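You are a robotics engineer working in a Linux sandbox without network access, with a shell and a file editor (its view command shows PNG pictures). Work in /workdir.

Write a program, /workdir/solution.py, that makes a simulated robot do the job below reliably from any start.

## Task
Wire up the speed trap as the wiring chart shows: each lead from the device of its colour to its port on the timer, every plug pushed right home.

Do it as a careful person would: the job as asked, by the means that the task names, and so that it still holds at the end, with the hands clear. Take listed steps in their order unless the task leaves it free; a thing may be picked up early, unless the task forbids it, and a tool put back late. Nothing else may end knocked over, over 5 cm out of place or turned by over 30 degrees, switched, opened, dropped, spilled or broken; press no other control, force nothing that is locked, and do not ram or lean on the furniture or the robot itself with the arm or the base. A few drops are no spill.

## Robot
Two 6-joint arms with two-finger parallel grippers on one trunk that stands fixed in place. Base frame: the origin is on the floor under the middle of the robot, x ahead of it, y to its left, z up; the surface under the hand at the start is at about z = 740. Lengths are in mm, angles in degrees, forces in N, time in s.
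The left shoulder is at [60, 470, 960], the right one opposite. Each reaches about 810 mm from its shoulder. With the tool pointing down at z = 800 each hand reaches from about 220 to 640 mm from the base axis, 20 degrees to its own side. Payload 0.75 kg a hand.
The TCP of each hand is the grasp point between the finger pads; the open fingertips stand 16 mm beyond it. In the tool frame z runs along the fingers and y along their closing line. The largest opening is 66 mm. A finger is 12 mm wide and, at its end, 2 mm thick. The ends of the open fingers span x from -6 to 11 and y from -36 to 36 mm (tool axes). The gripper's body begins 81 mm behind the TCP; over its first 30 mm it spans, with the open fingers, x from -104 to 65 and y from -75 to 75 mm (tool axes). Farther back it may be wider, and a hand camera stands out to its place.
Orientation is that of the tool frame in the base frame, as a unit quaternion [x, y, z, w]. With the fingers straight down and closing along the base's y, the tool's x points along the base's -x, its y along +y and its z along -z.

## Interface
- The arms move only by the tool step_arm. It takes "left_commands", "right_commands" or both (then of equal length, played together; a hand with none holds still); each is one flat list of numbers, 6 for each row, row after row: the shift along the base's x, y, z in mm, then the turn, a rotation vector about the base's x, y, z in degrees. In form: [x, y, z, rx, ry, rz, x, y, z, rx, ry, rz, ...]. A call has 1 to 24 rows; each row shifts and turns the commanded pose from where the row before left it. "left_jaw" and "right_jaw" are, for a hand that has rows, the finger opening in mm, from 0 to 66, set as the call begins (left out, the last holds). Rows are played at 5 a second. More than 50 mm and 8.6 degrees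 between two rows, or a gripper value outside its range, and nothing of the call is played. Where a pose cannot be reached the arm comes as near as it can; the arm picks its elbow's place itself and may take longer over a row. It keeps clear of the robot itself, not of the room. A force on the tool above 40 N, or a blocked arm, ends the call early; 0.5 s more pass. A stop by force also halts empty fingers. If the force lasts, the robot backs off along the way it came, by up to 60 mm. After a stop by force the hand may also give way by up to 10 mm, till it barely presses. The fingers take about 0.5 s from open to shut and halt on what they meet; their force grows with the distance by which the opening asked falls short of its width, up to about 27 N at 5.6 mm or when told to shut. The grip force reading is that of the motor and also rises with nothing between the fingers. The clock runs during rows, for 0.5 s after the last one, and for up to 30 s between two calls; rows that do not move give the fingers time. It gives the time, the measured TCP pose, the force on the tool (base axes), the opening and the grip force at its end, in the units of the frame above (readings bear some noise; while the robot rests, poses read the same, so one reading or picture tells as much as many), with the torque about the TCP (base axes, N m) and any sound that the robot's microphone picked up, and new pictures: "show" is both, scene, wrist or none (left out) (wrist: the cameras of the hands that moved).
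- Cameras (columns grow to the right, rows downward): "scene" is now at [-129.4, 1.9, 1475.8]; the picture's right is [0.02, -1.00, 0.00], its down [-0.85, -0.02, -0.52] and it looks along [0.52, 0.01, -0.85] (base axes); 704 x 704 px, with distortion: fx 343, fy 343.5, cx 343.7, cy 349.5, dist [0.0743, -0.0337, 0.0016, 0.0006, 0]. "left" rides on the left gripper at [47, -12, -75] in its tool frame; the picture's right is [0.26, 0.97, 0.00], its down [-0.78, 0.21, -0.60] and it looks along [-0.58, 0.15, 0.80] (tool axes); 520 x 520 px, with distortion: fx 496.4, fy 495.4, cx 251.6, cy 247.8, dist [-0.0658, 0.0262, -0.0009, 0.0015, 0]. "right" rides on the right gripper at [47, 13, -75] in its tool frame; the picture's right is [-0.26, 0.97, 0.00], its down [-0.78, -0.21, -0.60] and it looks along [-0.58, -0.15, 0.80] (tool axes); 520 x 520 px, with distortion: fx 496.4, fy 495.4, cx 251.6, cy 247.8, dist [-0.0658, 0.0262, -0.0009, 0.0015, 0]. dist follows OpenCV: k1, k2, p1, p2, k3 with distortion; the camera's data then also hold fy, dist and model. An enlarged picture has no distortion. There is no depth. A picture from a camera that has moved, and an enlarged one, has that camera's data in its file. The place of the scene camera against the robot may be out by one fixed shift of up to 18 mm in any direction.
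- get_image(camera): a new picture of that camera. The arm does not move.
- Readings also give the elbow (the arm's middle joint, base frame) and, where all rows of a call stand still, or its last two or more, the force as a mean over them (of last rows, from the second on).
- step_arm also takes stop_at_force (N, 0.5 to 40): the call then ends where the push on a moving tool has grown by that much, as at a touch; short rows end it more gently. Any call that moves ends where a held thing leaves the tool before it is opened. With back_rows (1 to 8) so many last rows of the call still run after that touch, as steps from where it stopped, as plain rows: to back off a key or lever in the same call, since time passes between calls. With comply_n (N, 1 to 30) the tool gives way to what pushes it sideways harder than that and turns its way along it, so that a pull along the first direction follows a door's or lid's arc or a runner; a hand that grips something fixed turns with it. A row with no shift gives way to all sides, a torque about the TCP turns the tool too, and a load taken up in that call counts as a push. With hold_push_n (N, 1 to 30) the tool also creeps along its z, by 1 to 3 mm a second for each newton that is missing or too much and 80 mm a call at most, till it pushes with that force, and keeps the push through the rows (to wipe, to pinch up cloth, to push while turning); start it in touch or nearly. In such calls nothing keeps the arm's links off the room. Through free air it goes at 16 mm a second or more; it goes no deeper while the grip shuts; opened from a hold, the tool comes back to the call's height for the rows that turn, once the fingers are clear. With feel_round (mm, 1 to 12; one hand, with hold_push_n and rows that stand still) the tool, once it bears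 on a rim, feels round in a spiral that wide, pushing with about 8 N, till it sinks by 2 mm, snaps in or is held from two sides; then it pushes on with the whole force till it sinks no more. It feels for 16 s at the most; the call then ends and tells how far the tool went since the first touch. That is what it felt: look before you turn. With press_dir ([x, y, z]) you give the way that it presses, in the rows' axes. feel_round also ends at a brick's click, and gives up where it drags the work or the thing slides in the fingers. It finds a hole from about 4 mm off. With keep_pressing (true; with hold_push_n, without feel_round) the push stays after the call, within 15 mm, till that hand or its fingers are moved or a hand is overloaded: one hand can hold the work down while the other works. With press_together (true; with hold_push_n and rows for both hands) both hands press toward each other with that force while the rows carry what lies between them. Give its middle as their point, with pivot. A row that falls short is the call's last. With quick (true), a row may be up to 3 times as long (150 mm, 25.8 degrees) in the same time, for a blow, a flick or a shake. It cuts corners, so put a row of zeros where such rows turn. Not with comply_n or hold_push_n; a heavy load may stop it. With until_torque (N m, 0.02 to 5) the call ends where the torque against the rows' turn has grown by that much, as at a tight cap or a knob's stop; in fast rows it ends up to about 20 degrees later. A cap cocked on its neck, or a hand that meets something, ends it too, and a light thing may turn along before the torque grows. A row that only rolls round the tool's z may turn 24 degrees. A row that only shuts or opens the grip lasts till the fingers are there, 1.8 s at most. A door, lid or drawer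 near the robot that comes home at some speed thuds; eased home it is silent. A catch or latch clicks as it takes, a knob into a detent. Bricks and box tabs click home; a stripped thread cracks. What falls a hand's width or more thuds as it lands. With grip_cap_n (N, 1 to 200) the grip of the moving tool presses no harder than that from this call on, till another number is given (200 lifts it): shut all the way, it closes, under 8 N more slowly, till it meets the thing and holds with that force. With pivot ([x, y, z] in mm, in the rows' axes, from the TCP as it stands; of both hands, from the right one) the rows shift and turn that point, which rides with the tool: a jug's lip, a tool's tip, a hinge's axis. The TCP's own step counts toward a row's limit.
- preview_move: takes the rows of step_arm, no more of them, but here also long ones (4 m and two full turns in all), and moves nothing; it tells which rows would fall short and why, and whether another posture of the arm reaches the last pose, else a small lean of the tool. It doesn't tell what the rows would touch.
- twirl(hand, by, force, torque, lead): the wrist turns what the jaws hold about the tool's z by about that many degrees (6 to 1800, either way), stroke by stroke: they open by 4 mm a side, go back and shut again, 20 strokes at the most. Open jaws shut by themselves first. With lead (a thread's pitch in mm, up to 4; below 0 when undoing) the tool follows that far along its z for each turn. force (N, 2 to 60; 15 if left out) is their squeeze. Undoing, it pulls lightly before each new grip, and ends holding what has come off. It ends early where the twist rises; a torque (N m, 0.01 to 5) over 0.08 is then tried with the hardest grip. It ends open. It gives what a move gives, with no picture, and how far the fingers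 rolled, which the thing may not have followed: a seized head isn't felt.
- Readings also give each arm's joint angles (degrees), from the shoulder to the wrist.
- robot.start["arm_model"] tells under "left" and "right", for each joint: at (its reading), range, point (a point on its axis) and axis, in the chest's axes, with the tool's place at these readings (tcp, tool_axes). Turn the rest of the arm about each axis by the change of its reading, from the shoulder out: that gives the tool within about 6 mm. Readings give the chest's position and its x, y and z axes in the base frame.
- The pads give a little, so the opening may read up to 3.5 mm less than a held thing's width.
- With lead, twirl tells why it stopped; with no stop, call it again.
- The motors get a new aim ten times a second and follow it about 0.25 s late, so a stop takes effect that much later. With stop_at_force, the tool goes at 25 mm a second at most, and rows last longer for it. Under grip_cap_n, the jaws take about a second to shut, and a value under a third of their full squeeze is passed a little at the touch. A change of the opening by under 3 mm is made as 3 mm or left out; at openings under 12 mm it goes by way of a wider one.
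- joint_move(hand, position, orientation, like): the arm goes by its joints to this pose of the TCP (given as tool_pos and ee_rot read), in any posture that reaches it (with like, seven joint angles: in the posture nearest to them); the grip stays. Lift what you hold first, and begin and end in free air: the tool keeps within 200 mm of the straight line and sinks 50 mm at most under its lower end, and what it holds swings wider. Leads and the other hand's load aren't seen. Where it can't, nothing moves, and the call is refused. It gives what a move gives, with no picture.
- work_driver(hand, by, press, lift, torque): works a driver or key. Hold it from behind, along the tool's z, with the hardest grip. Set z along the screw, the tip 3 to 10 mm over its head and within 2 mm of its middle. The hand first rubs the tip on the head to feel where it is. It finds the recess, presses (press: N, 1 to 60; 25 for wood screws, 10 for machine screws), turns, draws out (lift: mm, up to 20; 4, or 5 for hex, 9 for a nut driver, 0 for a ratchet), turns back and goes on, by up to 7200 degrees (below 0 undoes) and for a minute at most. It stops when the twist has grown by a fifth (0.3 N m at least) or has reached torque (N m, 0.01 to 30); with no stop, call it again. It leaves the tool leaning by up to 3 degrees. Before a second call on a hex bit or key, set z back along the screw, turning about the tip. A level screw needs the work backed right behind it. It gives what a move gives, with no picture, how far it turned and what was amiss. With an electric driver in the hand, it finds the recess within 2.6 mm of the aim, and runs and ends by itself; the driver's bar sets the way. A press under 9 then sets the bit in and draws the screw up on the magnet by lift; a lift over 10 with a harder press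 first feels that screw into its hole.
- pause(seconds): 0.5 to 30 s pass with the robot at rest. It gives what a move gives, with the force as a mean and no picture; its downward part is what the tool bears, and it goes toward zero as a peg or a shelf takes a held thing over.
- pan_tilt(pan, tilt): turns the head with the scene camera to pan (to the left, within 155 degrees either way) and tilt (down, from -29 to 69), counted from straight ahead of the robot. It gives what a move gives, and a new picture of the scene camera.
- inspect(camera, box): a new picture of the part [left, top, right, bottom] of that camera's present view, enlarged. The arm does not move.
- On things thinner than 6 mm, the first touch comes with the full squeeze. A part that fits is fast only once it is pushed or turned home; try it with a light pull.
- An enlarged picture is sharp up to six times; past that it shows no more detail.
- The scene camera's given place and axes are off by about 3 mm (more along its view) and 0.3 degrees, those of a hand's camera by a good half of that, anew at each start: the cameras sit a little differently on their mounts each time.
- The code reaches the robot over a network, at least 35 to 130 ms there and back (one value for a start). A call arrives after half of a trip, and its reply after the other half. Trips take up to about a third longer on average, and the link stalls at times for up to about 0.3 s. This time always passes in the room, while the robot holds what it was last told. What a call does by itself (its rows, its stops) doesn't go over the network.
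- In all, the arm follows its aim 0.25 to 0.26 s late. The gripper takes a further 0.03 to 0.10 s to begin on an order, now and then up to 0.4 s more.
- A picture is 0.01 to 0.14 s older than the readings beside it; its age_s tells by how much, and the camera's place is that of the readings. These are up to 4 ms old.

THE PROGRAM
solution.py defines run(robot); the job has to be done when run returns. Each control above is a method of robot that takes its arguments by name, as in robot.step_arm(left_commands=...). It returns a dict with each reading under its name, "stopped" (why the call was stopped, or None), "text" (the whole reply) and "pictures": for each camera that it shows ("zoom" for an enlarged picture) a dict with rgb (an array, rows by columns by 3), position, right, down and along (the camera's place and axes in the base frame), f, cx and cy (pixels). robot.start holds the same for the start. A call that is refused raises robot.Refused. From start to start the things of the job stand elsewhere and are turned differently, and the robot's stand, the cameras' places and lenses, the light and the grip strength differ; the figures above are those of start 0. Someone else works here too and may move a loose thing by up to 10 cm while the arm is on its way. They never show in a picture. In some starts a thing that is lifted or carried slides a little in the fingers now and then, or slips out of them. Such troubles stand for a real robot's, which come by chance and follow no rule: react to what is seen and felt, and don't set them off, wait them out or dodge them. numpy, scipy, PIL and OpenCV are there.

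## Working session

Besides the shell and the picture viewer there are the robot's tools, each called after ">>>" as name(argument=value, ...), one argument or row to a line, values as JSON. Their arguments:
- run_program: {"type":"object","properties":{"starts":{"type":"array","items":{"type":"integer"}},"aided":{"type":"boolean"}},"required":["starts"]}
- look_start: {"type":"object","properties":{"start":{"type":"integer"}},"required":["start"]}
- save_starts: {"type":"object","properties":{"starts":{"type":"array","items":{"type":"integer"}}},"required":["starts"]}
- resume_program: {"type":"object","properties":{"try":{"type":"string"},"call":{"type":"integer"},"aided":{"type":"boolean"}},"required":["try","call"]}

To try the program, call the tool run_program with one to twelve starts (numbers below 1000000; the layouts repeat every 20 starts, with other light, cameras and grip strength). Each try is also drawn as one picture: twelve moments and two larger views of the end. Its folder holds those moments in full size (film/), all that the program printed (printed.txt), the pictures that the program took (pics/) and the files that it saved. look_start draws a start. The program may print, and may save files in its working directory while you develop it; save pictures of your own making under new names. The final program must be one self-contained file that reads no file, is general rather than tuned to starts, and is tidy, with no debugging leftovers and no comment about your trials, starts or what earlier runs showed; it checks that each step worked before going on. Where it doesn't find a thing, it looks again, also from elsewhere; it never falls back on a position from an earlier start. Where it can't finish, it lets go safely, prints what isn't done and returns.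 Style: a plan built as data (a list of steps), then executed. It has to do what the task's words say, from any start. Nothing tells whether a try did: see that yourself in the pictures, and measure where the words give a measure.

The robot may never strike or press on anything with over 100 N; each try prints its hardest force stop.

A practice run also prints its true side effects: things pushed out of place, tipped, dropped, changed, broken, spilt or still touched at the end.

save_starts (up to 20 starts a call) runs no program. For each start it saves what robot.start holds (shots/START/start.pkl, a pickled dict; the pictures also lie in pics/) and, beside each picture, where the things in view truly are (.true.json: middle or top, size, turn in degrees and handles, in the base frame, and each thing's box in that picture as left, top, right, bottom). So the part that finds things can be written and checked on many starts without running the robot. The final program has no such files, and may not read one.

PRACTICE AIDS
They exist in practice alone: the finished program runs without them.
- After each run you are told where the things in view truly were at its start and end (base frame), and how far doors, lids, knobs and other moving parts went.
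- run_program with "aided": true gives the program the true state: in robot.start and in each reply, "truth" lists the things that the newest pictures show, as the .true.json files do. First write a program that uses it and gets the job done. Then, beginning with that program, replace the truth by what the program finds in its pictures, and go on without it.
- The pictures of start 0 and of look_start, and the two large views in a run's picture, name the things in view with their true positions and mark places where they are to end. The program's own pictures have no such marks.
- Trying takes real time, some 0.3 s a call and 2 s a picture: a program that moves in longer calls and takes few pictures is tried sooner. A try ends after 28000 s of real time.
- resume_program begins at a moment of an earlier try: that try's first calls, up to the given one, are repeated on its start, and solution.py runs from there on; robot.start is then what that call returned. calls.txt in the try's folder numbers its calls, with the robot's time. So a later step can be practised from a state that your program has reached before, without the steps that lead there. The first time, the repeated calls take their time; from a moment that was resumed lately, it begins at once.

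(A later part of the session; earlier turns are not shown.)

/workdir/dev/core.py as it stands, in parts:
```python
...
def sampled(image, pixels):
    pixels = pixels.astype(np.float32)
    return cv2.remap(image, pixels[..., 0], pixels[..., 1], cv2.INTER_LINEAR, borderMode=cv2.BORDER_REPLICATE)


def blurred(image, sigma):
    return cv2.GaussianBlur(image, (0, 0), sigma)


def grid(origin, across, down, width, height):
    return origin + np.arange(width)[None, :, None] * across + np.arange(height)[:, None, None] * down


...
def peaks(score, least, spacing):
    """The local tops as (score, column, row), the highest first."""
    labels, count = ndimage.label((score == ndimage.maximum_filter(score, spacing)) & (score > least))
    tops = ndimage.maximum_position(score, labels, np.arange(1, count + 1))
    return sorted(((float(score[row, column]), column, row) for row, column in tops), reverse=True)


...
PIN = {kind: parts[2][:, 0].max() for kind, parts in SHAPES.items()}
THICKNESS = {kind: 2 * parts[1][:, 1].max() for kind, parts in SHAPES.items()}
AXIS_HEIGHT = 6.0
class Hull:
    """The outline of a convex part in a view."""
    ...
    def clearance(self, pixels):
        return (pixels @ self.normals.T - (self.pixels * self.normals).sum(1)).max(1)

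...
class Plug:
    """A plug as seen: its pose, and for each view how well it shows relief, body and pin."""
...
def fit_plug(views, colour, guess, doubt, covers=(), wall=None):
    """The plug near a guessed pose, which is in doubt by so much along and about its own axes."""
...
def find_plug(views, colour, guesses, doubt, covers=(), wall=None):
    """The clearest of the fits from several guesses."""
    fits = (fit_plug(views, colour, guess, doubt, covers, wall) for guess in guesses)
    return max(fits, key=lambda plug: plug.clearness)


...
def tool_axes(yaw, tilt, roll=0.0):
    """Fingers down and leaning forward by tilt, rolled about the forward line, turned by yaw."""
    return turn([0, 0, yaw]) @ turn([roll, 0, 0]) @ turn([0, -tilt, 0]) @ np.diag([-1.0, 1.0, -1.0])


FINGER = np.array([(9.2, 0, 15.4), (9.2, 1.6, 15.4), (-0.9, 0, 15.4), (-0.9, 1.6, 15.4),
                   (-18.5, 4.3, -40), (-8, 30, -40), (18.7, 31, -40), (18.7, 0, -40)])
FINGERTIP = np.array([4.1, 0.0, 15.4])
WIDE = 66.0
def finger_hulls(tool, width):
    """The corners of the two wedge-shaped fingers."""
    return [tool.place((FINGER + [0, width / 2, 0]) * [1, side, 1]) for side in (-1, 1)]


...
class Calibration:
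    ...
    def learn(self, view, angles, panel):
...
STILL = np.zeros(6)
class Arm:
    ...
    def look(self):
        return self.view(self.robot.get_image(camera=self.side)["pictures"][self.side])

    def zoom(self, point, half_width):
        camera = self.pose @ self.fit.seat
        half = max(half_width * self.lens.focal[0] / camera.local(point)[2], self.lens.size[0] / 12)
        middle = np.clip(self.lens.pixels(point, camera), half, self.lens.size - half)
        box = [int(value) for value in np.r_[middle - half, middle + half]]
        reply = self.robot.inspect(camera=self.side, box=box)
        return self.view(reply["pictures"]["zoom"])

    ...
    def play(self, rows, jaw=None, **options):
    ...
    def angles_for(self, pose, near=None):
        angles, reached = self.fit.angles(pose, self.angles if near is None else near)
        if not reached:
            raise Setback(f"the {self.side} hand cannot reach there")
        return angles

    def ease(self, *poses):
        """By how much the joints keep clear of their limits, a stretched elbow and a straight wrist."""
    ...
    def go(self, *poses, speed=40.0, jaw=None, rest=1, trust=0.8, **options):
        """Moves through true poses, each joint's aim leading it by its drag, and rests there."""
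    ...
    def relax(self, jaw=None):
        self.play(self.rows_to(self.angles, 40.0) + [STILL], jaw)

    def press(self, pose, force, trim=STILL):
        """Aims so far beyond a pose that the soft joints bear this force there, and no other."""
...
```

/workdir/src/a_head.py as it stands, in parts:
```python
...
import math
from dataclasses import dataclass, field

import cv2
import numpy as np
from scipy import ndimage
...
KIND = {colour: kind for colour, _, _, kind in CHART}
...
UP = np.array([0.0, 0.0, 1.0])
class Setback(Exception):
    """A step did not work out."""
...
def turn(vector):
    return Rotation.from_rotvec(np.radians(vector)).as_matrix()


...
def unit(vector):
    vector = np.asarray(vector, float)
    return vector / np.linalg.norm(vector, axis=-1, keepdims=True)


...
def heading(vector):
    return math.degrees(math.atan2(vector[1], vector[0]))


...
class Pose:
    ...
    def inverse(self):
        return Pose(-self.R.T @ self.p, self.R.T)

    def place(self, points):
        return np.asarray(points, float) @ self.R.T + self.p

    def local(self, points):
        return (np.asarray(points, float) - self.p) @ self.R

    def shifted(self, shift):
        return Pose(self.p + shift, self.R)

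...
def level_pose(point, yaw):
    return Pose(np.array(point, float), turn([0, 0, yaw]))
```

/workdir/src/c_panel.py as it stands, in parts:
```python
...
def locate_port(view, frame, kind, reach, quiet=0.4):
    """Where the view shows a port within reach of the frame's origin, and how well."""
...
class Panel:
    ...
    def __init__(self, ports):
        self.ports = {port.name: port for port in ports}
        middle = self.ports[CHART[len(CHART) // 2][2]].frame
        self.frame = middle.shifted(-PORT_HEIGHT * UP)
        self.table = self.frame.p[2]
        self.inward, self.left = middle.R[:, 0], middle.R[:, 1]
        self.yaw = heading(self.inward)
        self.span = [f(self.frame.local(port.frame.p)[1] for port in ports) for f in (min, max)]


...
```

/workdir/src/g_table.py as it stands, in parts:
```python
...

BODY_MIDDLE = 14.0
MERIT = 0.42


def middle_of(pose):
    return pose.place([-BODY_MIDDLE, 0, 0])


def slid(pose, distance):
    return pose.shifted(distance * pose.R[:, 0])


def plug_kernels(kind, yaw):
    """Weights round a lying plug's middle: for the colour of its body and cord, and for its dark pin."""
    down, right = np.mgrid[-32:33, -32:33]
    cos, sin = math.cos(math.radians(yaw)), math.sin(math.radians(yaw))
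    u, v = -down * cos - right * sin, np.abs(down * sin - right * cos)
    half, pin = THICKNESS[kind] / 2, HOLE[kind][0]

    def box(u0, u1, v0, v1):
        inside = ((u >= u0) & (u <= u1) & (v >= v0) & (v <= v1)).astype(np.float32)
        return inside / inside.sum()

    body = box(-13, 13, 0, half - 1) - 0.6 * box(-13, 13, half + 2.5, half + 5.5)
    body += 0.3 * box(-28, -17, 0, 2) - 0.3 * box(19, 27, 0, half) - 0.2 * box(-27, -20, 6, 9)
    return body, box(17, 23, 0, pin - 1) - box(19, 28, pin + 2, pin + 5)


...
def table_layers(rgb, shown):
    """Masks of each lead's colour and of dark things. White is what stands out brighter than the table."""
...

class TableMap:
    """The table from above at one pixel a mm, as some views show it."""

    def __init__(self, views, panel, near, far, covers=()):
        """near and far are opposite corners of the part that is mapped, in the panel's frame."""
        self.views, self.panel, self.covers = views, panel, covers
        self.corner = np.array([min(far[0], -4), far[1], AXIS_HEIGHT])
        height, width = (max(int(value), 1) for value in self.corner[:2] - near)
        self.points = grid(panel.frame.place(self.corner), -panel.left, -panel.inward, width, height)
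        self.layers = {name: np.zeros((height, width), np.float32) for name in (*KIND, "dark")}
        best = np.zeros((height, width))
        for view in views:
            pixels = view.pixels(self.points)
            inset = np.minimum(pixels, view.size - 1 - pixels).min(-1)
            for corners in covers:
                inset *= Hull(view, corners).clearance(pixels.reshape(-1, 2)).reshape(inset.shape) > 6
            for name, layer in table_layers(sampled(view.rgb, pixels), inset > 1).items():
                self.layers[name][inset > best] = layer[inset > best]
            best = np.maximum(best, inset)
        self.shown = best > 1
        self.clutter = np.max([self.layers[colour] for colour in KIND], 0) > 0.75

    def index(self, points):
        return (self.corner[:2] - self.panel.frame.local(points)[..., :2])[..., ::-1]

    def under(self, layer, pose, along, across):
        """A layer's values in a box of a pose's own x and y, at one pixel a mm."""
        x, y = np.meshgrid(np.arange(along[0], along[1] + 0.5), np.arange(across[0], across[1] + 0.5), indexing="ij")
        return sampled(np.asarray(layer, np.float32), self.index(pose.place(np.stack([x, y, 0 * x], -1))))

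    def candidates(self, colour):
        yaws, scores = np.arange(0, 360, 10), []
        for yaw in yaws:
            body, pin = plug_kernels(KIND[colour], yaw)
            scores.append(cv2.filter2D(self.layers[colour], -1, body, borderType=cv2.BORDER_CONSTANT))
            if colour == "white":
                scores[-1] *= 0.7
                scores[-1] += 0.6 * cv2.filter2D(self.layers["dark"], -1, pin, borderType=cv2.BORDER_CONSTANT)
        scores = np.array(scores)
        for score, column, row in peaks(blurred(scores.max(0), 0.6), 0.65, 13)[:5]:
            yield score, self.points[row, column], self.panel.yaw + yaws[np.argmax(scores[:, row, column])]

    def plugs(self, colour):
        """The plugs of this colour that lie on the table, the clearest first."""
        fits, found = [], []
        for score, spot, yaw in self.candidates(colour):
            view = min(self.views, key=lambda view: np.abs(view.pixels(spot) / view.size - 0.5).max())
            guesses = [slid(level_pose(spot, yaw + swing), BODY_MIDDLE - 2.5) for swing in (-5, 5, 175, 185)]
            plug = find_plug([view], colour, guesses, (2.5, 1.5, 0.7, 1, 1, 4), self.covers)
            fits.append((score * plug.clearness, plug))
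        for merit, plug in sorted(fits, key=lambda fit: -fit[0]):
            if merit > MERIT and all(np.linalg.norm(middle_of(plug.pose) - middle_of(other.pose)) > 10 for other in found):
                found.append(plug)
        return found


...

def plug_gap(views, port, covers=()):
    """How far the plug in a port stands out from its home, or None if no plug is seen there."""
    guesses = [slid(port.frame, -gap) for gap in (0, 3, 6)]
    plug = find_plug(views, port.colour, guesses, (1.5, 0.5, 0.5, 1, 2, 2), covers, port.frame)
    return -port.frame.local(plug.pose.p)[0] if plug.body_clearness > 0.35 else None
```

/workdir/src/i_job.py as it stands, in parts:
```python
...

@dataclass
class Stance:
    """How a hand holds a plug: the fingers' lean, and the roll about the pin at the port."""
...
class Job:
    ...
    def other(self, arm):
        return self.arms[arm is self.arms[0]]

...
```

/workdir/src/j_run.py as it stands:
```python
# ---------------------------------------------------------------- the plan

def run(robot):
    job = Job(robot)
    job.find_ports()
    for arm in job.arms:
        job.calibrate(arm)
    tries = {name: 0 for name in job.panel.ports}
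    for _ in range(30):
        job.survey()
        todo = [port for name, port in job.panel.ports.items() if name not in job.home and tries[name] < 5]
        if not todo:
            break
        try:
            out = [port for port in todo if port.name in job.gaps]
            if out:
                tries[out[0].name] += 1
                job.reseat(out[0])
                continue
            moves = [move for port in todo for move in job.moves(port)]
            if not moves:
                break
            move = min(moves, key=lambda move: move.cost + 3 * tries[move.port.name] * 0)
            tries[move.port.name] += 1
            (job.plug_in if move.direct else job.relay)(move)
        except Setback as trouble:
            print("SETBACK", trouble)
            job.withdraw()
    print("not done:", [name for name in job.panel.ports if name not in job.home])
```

```bash
cd /workdir; mkdir -p old; cp -r src old/src_024; cp dev/trace.py old/trace_024.py
python3 - <<'E'
import re
s=open('src/g_table.py').read()
a=s.index('class TableMap:'); b=s.index('def plug_gap')
new='''class TableMap:
    """The table from above at one pixel a mm, as some views show it."""

    def __init__(self, views, panel, near, far, covers=()):
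        """near and far are opposite corners of the part that is mapped, in the panel's frame."""
        self.views, self.panel, self.covers = views, panel, covers
        self.corner = np.array([min(far[0], -4), far[1], AXIS_HEIGHT])
        height, width = (max(int(value), 1) for value in self.corner[:2] - near)
        self.points = grid(panel.frame.place(self.corner), -panel.left, -panel.inward, width, height)
        self.layers = {name: np.zeros((height, width), np.float32) for name in (*KIND, "dark")}
        best = np.zeros((height, width))
        for view in views:
            pixels = view.pixels(self.points)
            inset = np.minimum(pixels, view.size - 1 - pixels).min(-1)
            for corners in covers:
                inset *= Hull(view, corners).clearance(pixels.reshape(-1, 2)).reshape(inset.shape) > 6
            for name, layer in table_layers(sampled(view.rgb, pixels), inset > 1).items():
                self.layers[name][inset > best] = layer[inset > best]
            best = np.maximum(best, inset)
        self.shown = best > 1

    def index(self, points):
        return (self.corner[:2] - self.panel.frame.local(points)[..., :2])[..., ::-1]

    def under(self, layer, pose, along, across):
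        """A layer's values in a box of a pose's own x and y, at one pixel a mm."""
        x, y = np.meshgrid(np.arange(along[0], along[1] + 0.5), np.arange(across[0], across[1] + 0.5), indexing="ij")
        return sampled(layer, self.index(pose.place(np.stack([x, y, 0 * x], -1))))

    def stroke(self, points, width):
        """A layer that holds one line through these points."""
        layer = np.zeros(self.shown.shape, np.float32)
        return cv2.polylines(layer, [np.rint(self.index(points)).astype(np.int32)], False, 1.0, round(width))

    def candidates(self, colour):
        yaws, scores = np.arange(0, 360, 10), []
        for yaw in yaws:
            body, pin = plug_kernels(KIND[colour], yaw)
            scores.append(cv2.filter2D(self.layers[colour], -1, body, borderType=cv2.BORDER_CONSTANT))
            if colour == "white":
                scores[-1] *= 0.7
                scores[-1] += 0.6 * cv2.filter2D(self.layers["dark"], -1, pin, borderType=cv2.BORDER_CONSTANT)
        scores = np.array(scores)
        for score, column, row in peaks(blurred(scores.max(0), 0.6), 0.5, 13)[:5]:
            yield score, self.points[row, column], self.panel.yaw + yaws[np.argmax(scores[:, row, column])]

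    def plugs(self, colour, least=CLEAR_MERIT):
        """The plugs of this colour that lie on the table, the clearest first."""
        fits, found = [], []
        for score, spot, yaw in self.candidates(colour):
            view = min(self.views, key=lambda view: np.abs(view.pixels(spot) / view.size - 0.5).max())
            guesses = [slid(level_pose(spot, yaw + swing), BODY_MIDDLE - 2.5) for swing in (-5, 5, 175, 185)]
            plug = find_plug([view], colour, guesses, LYING_DOUBT, self.covers)
            fits.append((score * plug.clearness, plug))
        for merit, plug in sorted(fits, key=lambda fit: -fit[0]):
            if merit > least and all(apart(plug.pose, other.pose) > 10 for other in found):
                found.append(Plug(colour, lying_flat(plug.pose, self.panel), plug.support))
        return found

    def cord(self, plug):
        """Poses along the first stretch of the cord behind a plug."""
        layer, poses = blurred(self.layers[plug.colour], 1.5), [slid(plug.pose, -TAIL)]

        def fit(pose):
            return self.under(layer, pose, (-5, 5), (0, 0)).mean()

        while len(poses) < 7:
            ways = [slid(poses[-1] @ level_pose([0, 0, 0], swing), -9) for swing in (0, 7, -7, 14, -14, 21, -21)]
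            best = max(ways, key=fit)
            if fit(best) < 0.45:
                break
            poses.append(best)
        return poses

    def obstacles(self, plug, raised):
        """Where other things than this plug may be. Cords of the raised colours hang from ports, so
        each of their pixels may stand for a place nearer to the camera."""
        masks = {colour: (self.layers[colour] > 0.75).astype(np.float32) for colour in KIND}
        spine = [slid(plug.pose, -2).p] + [pose.p for pose in self.cord(plug)]
        masks[plug.colour] *= 1 - self.stroke(np.array(spine), THICKNESS[KIND[plug.colour]] + 7)
        found = np.max(list(masks.values()), 0)
        if raised:
            hanging, eye = np.max([masks[colour] for colour in raised], 0), self.views[0].pose.p
            ceiling = np.interp(-self.panel.frame.local(self.points)[..., 0], *CORD_CEILING) - AXIS_HEIGHT
            drop = eye[2] - self.points[0, 0, 2]
            for lift in range(4, 33, 4):
                behind = eye + (self.points + lift * UP - eye) * drop / (drop - lift)
                found = np.maximum(found, sampled(hanging, self.index(behind)) * (lift <= ceiling))
        return blurred(found, 1.0)


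@dataclass
class Grip:
    """Where the fingertips close, in the plug's frame; how thick it is there; their gaps to its two sides."""
    place: Pose
    thickness: float
    gaps: tuple
    cost: float
    firm: bool

    def hold(self, tilt):
        return usual_hold(tilt, 0.0) @ self.place.inverse()


# Places along the body, counted back from its front, and gaps beside it, each with its drawback.
FIRM_GRIPS = {18: 0.0, 15.5: 1.0, 20.5: 1.0, 13: 3.0, 23: 3.0}
FRONT_GRIPS = {10: 4.0, 7: 5.0, 4: 7.0}
GAPS = {6.5: 0.0, 5: 0.7, 3.8: 2.0, 2.8: 4.0}
RELIEF_THICKNESS, CORD_THICKNESS = 7.0, 5.0


def grips(table, plug, obstacles):
    """The ways to take a plug or its cord, those first for which the least is in the fingers' way."""
    body = THICKNESS[KIND[plug.colour]]
    places = [(slid(plug.pose, -back), body, cost, back in FIRM_GRIPS) for back, cost in {**FIRM_GRIPS, **FRONT_GRIPS}.items()]
    places.append((slid(plug.pose, -34), RELIEF_THICKNESS, 6.0, False))
    places += [(pose @ level_pose([0, 0, 0], swing), CORD_THICKNESS + abs(swing) / 5, 10 + 2 * index + abs(swing) / 8, False)
               for index, pose in enumerate(table.cord(plug)[1:]) for swing in (0, -30, 30)]
    places += [(pose @ level_pose([0, 0, 0], 180), thickness, cost + 4, False) for pose, thickness, cost, _ in places]
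    found, y = [], np.arange(-25, 26)
    for pose, thickness, cost, firm in places:
        half, clutter = thickness / 2, table.under(obstacles, pose, (-7, 5), (-25, 25)).sum(0)
        sides = [min((price + clutter[(side * y > half) & (side * y < half + gap + 2.5)].sum(), gap)
                     for gap, price in GAPS.items()) for side in (1, -1)]
        cost += sides[0][0] + sides[1][0] + 0.5 * clutter[np.abs(y) <= half].sum()
        found.append(Grip(plug.pose.inverse() @ pose, thickness, (sides[0][1], sides[1][1]), float(cost), firm))
    return sorted(found, key=lambda grip: grip.cost)


def burden(table, plug, layer):
    """How much of a layer lies on the front of a plug, where it would be lifted along to the port."""
    half = THICKNESS[KIND[plug.colour]] / 2
    body = table.under(layer, plug.pose, (-22, 0), (-half, half)).sum()
    return 0.5 * float(body + table.under(layer, plug.pose, (1, PIN[KIND[plug.colour]] + 2), (-4, 4)).sum())


'''
s=s[:a]+new+s[b:]
s=s.replace('''BODY_MIDDLE = 14.0
MERIT = 0.42
''','''BODY_MIDDLE, TAIL = 14.0, 38.0
CLEAR_MERIT, FAINT_MERIT = 0.42, 0.2
LYING_DOUBT = (2.5, 1.5, 0.7, 1, 1, 4)
CORD_CEILING = (60, 100, 150), (38, 26, 10)  # so far from the devices, a plugged cord hangs at most so high
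''')
s=s.replace('''def plug_kernels(kind, yaw):
    """Weights round a lying plug's middle: for the colour of its body and cord, and for its dark pin."""
    down, right = np.mgrid[-32:33, -32:33]
    cos, sin = math.cos(math.radians(yaw)), math.sin(math.radians(yaw))
    u, v = -down * cos - right * sin, np.abs(down * sin - right * cos)
    half, pin''','''def apart(one, other):
    return np.linalg.norm(middle_of(one) - middle_of(other))


def lying_flat(pose, panel):
    return level_pose(np.r_[pose.p[:2], panel.table + AXIS_HEIGHT], heading(pose.R[:, 0]))


def kernel_axes(reach, yaw):
    """For each pixel of a square kernel, how far it lies along a heading and how far beside it."""
    down, right = np.mgrid[-reach:reach + 1, -reach:reach + 1]
    cos, sin = math.cos(math.radians(yaw)), math.sin(math.radians(yaw))
    return -down * cos - right * sin, np.abs(down * sin - right * cos)


def plug_kernels(kind, yaw):
    """Weights round a lying plug's middle: for the colour of its body and cord, and for its dark pin."""
    u, v = kernel_axes(32, yaw)
    half, pin''')
open('src/g_table.py','w').write(s)

s=open('src/c_panel.py').read()
s=s.replace('''        self.span = [f(self.frame.local(port.frame.p)[1] for port in ports) for f in (min, max)]
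''','''        self.span = [f(self.across(port.frame) for port in ports) for f in (min, max)]

    def across(self, pose):
        return self.frame.local(pose.p)[1]

    def ends(self, colour):
        """The two ports of a lead, the left one first."""
        return sorted((port for port in self.ports.values() if port.colour == colour), key=lambda port: -self.across(port.frame))

    def partner(self, port):
        return next(other for other in self.ends(port.colour) if other is not port)
''')
s=s.replace('''@dataclass
class Port:''','''@dataclass(eq=False)
class Port:''')
open('src/c_panel.py','w').write(s)
s=open('src/a_head.py').read()
s=s.replace('''from dataclasses import dataclass, field
''','''from dataclasses import dataclass, field
from functools import lru_cache, partial
from typing import Callable
''')
open('src/a_head.py','w').write(s)
E
cat > src/h_hand.py <<'E'
# ---------------------------------------------------------------- one plug into one port

HAND_BODY = np.array([(x, y, -81.0) for x in np.linspace(-104, 65, 9) for y in (-75, 0, 75)]
                     + [(x, y, -72.0) for x in (30, 65) for y in (-30, 30)])
CARRY_HEIGHT = 65.0
BODY_GRIP, SHOULDER_GRIP = 18.0, 35.0


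def usual_hold(tilt, back=BODY_GRIP):
    """A lying plug in the tool's frame, when the fingertips stand on the table so far behind its front."""
    axes = tool_axes(0, tilt)
    height = -(FINGER @ axes[2]).min() - AXIS_HEIGHT
    return Pose(np.array([-back - axes[0] @ FINGERTIP, 0, height]), axes).inverse()


def backed_off(tool, distance, behind=0.0):
    return tool @ Pose(np.array([behind, 0, -distance]), np.eye(3))


def finger_outline(height, width):
    """The least and greatest x, and the greatest y, of the fingers at a height above their tips."""
    return -0.9 - 0.32 * height, 9.2 + 0.17 * height, width / 2 + 1.6 + 0.52 * height


def hand_is_clear(panel, tool, width=24.0):
    """Whether the gripper stays in front of the devices or above them."""
    heights = np.linspace(0, 90, 10)
    least, greatest, beside = finger_outline(heights, width)
    fingers = [np.c_[x, side * beside, FINGERTIP[2] - heights] for x in (np.maximum(least, -19), greatest) for side in (-1, 1)]
    x, y, z = panel.frame.local(tool.place(np.vstack([HAND_BODY, *fingers]))).T
    roof = np.where(x > 62, 133, np.where(y < panel.span[0] + 62, 113, 87))
    return bool(np.all((x < -1) | (z > roof)) and z[:len(HAND_BODY)].min() > 25)


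def fingers_miss(ports, tool, width):
    """Whether the fingers come down to this pose without meeting or enclosing the plugs in these ports."""
    spots = [slid(port.frame, -back).p - lift * UP for port in ports for back in range(0, 36, 5) for lift in (0, 12, 24)]
    x, y, z = tool.local(np.reshape(spots, (-1, 3))).T
    least, greatest, beside = finger_outline(FINGERTIP[2] - z, width)
    return not np.any((x > least - 7) & (x < greatest + 7) & (np.abs(y) < beside + 7))


def check_hold(arm, kind):
    if abs(arm.width - (THICKNESS[kind] - 1.2)) > 2.0:
        raise Setback(f"the {arm.side} hand does not hold the plug")


class Insertion:
    """Guides a held plug into a port, by the holding hand's camera and by that of the watching hand."""

    def __init__(self, panel, port, arm, watcher, hold, roll):
        self.panel, self.port, self.arm, self.watcher, self.hold, self.roll = panel, port, arm, watcher, hold, roll
        self.pin, self.trim = PIN[port.kind], np.zeros(6)
        self.anchors = {arm: np.zeros(3), watcher: np.zeros(3)}

    @property
    def plug(self):
        return self.arm.pose @ self.hold

    @property
    def tip(self):
        """The pin's tip in the port's frame."""
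        return self.port.frame.local(self.plug.place([self.pin, 0, 0]))

    def tool_at(self, depth):
        """The tool's pose with the plug in line and its tip so deep in the port."""
        plug = self.port.frame @ Pose(np.array([depth - self.pin, 0, 0]), turn([self.roll, 0, 0]))
        return plug @ self.hold.inverse()

    def anchored(self, arm, view, reach):
        """Shifts the view so that it shows the port's hole exactly where that is taken to be."""
        view.pose = view.pose.shifted(self.anchors[arm])
        if reach:
            spot, quality = locate_port(view, self.port.frame, self.port.kind, reach)
            if quality > 0.3:
                sight = unit(spot - view.pose.p)
                shift = self.port.frame.p - spot
                shift -= sight * (shift @ sight)
                self.anchors[arm] += shift
                view.pose = view.pose.shifted(shift)
        return view

    def measure(self, reach=0.0):
        """The held plug as both cameras show it; they look further round if it is not where it was."""
        views = [self.anchored(self.arm, self.arm.look(), reach),
                 self.anchored(self.watcher, self.watcher.zoom(self.plug.place([-4, 0, 0]), 42), reach)]
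        tool = self.arm.pose.shifted(self.anchors[self.arm])
        covers = finger_hulls(tool, self.arm.width + 1.2)
        scene = views, self.port.colour
        plug = fit_plug(*scene, self.plug, (2, 1, 1, 1.5, 2.5, 2), covers, self.port.frame)
        if plug.body_clearness < 0.55:
            pivot = Pose(np.array([-BODY_GRIP, 0, 0]), np.eye(3))
            guesses = [self.plug @ pivot @ Pose(np.array([slide, 0, drop]), turn([0, pitch, 0])) @ pivot.inverse()
                       for slide in (-6, 0, 6) for drop in (-2, 2) for pitch in (-16, 0, 16)]
            plug = find_plug(*scene, guesses + [plug.pose], (2.5, 1.2, 1.5, 1.5, 5, 2), covers, self.port.frame)
        return plug

    def approach(self, *depths):
        for depth in depths:
            self.arm.go(self.tool_at(depth), speed=1.0 if depth > -12 else 3.0, trust=0.45 if depth < 0 else 0.0)
            check_hold(self.arm, self.port.kind)

    def push(self, force):
        """Pushes along the port. Tells whether the arm could keep that force up."""
        arm = self.arm
        reply = arm.press(self.tool_at(self.tip[0] + 0.5), force * self.panel.inward, self.trim)
        self.trim = self.trim + 0.5 * (arm.angles_for(self.tool_at(self.tip[0])) - arm.angles)
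        return not reply["stopped"]

    def line_up(self):
        """Brings the tip close before the port, until two looks agree on how the plug sits."""
        for depth, reach in ((-18, 7), (-11, 3), (-11, 3), (-11, 3)):
            self.approach(depth - 3, depth)
            before, seen = self.plug, self.measure(reach)
            if seen.body_clearness < 0.3:
                raise Setback("the plug is not seen in the fingers")
            self.hold = self.arm.pose.inverse() @ seen.pose
            if self.arm.ease(self.tool_at(self.pin)) < -12 or not hand_is_clear(self.panel, self.tool_at(self.pin - 3)):
                raise Setback("the plug sits askew in the fingers")
            if depth > -15 and np.linalg.norm(before.p - seen.pose.p) < 1.5:
                return

    def enter(self):
        """Feeds the pin into the hole. Tells whether it went in."""
        for _ in range(3):
            self.approach(-7, -4, -1.5)
            if np.linalg.norm(self.tip[1:]) < 0.8:
                break
        self.approach(3)
        self.trim = np.zeros(6)
        for force in (3, 6, 8, 11):
            self.push(force)
        return self.tip[0] > 3.0

    def insert(self):
        for _ in range(4):
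            self.line_up()
            if self.enter():
                return
            self.arm.relax()
        raise Setback("the pin does not go into the port")

    def drive_home(self):
        """Pushes ever harder, until the plug is seen to be home or the arm or the grip gives out."""
        for force in (14, 17, 19, 21, 24, 27):
            if not self.push(force):
                return
            if force > 17 and self.tip[0] > self.pin - 0.6:
                seen = self.measure()
                self.hold = slid(self.hold, self.plug.local(seen.pose.p)[0] * (seen.body_clearness > 0.3))
                if self.tip[0] > self.pin - 0.3 or not hand_is_clear(self.panel, self.tool_at(self.pin + 1)):
                    return

    def let_go(self):
        self.arm.relax()
        self.arm.relax(jaw=THICKNESS[self.port.kind] + 13)
        self.arm.go(backed_off(self.arm.pose, 50), speed=15, trust=0.0)

    def look_closely(self, tilt):
        """The gap of a plug that is in the port, as the empty hand's own camera shows it."""
        arm, self.hold = self.arm, usual_hold(tilt)
        arm.go(backed_off(self.tool_at(self.pin), 55, 25), jaw=WIDE, rest=2)
        view = arm.look()
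        arm.fit.learn(view, arm.angles, self.panel)
        return plug_gap([view], self.port, finger_hulls(arm.pose, WIDE))

    def take_in_port(self, tilt, back, gap):
        self.hold, self.trim = usual_hold(tilt, back), np.zeros(6)
        tool = self.tool_at(self.pin - gap)
        self.arm.go(backed_off(tool, 45), backed_off(tool, 22), speed=15, jaw=THICKNESS[self.port.kind] + 11)
        self.arm.go(backed_off(tool, 10), speed=5)
        self.arm.go(tool, speed=3)
        self.arm.play([STILL] * 4, jaw=0)

    def push_again(self, tilt, gap):
        """Takes a plug that stands out of its port behind its body, and pushes on its shoulder."""
        self.take_in_port(tilt, SHOULDER_GRIP, gap)
        if all(self.push(force) for force in (6, 12, 16)):
            self.arm.play([STILL] * 10, hold_push_n=28, press_dir=self.panel.inward.tolist())
        self.let_go()

    def pull_out(self, tilt, gap):
        self.take_in_port(tilt, BODY_GRIP, gap)
        check_hold(self.arm, self.port.kind)
        self.arm.go(self.tool_at(-25), speed=2, trust=0.0)
        if self.tip[0] > -3:
            raise Setback(f"the plug does not come out of {self.port.name}")


E
cat > src/i_order.py <<'E'
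# ---------------------------------------------------------------- the order of work

HALF_CORD = 182.0


def cord_course(panel, ends):
    """Roughly where the halves of a lead come to lie between plugs at two poses: in a V toward the robot."""
    tails = np.array([slid(end, -TAIL).p for end in ends])
    spread = (tails[0] - tails[1]) @ panel.left / 2
    bend = tails.mean(0) - panel.inward * math.sqrt(max(HALF_CORD ** 2 - spread ** 2, 0))
    t = np.linspace(0, 1, 30)[:, None]
    return [np.vstack([np.linspace(end.p, tail, 6), (1 - t) ** 2 * tail + 2 * t * (1 - t) * slid(end, -TAIL - 35).p + t ** 2 * bend])
            for end, tail in zip(ends, tails)]


def nearest_pass(cords, pose, back, front):
    """How near cords pass, seen from above, to a stretch of a pose's own x axis."""
    x, y, _ = pose.local(np.vstack(cords)).T
    return np.hypot(x - np.clip(x, back, front), y).min()


def covering(cords, pose):
    """How likely it is that these cords come to lie on a loose plug."""
    return float(np.clip((24 - nearest_pass(cords, pose, -28, 12)) / 10, 0, 1))


class Forecast:
    """What the cords will do as the loose plugs go to their ports.

    A cord that is laid over a loose plug keeps the fingers from it. A plug whose cord lies under
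    another lead drags that lead along when it is carried across it, and so does a plug that is
    carried far while the other end of its own lead is still loose.
    """

    def __init__(self, panel, table, loose):
        self.panel, self.table, self.loose = panel, table, loose
        self.hindrance = lru_cache(maxsize=None)(self.hindrance)

    def cords(self, colour, done):
        """The halves of a lead that hang from ports, once these further ports have their plugs."""
        ports = self.panel.ends(colour)
        lying = [port in self.loose and port not in done for port in ports]
        course = cord_course(self.panel, [self.loose[port].pose if free else port.frame for port, free in zip(ports, lying)])
        return [half for half, free in zip(course, lying) if not free]

    def crosses(self, port, pose):
        """Whether the plug for a port is carried across a pose on its way."""
        start, end, at = (self.panel.across(each) for each in (self.loose[port].pose, port.frame, pose))
        return min(start, end) < at < max(start, end)

    def hindrance(self, port, colour, done):
        """What one lead, of which the done ends are plugged in by then, adds to the risk of a move."""
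        plug, cords = self.loose[port], self.cords(colour, done)
        lying = [self.loose[end].pose for end in self.panel.ends(colour) if end in self.loose and end not in done]
        risk = 3 * covering(cords, plug.pose) if cords else 0.0
        if colour == port.colour:
            way = abs(self.panel.across(plug.pose) - self.panel.across(port.frame))
            partners = [pose for pose in lying if pose is not plug.pose]
            return risk + sum(max(way - 60, 0) / 70 + 5 * self.crosses(port, pose) for pose in partners)
        if not cords:
            return min(burden(self.table, plug, self.table.layers[colour] > 0.75) / 5, 5)
        ends = lying + [end.frame for end in self.panel.ends(colour) if end in done or end not in self.loose]
        if nearest_pass(cords, plug.pose, -TAIL - HALF_CORD, -TAIL) < 10 and any(self.crosses(port, end) for end in ends):
            risk += 3 if lying else 1
        return risk + 0.1 + 0.6 * (abs(self.panel.across(ends[0]) - self.panel.across(ends[1])) > 120) if lying else risk

    def order(self):
        """The ports of the loose plugs in the order of least risk."""
        leads = {colour: frozenset(self.panel.ends(colour)) for colour in KIND}

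        @lru_cache(maxsize=None)
        def rest(done):
            ways = []
            for port in self.loose:
                if port not in done:
                    risk, order = rest(done | {port})
                    risk += sum(self.hindrance(port, colour, done & ends) for colour, ends in leads.items())
                    ways.append((risk, (port, *order)))
            return min(ways, key=lambda way: way[0], default=(0.0, ()))

        return list(rest(frozenset())[1])

    def cords_before(self, port, order):
        """All the ways in which cords will hang until it is this port's turn."""
        earlier = order[:order.index(port)] if port in order else order
        return [half for count, other in enumerate(earlier, 1) for half in self.cords(other.colour, earlier[:count])]


E
sed -i 's/return sampled(layer, self.index(pose.place/return sampled(np.asarray(layer, np.float32), self.index(pose.place/' src/g_table.py
git -C /workdir status 2>/dev/null | head -1; mv src/i_job.py src/j_job.py; mv src/j_run.py src/k_run.py
```

```text
(no output)
```

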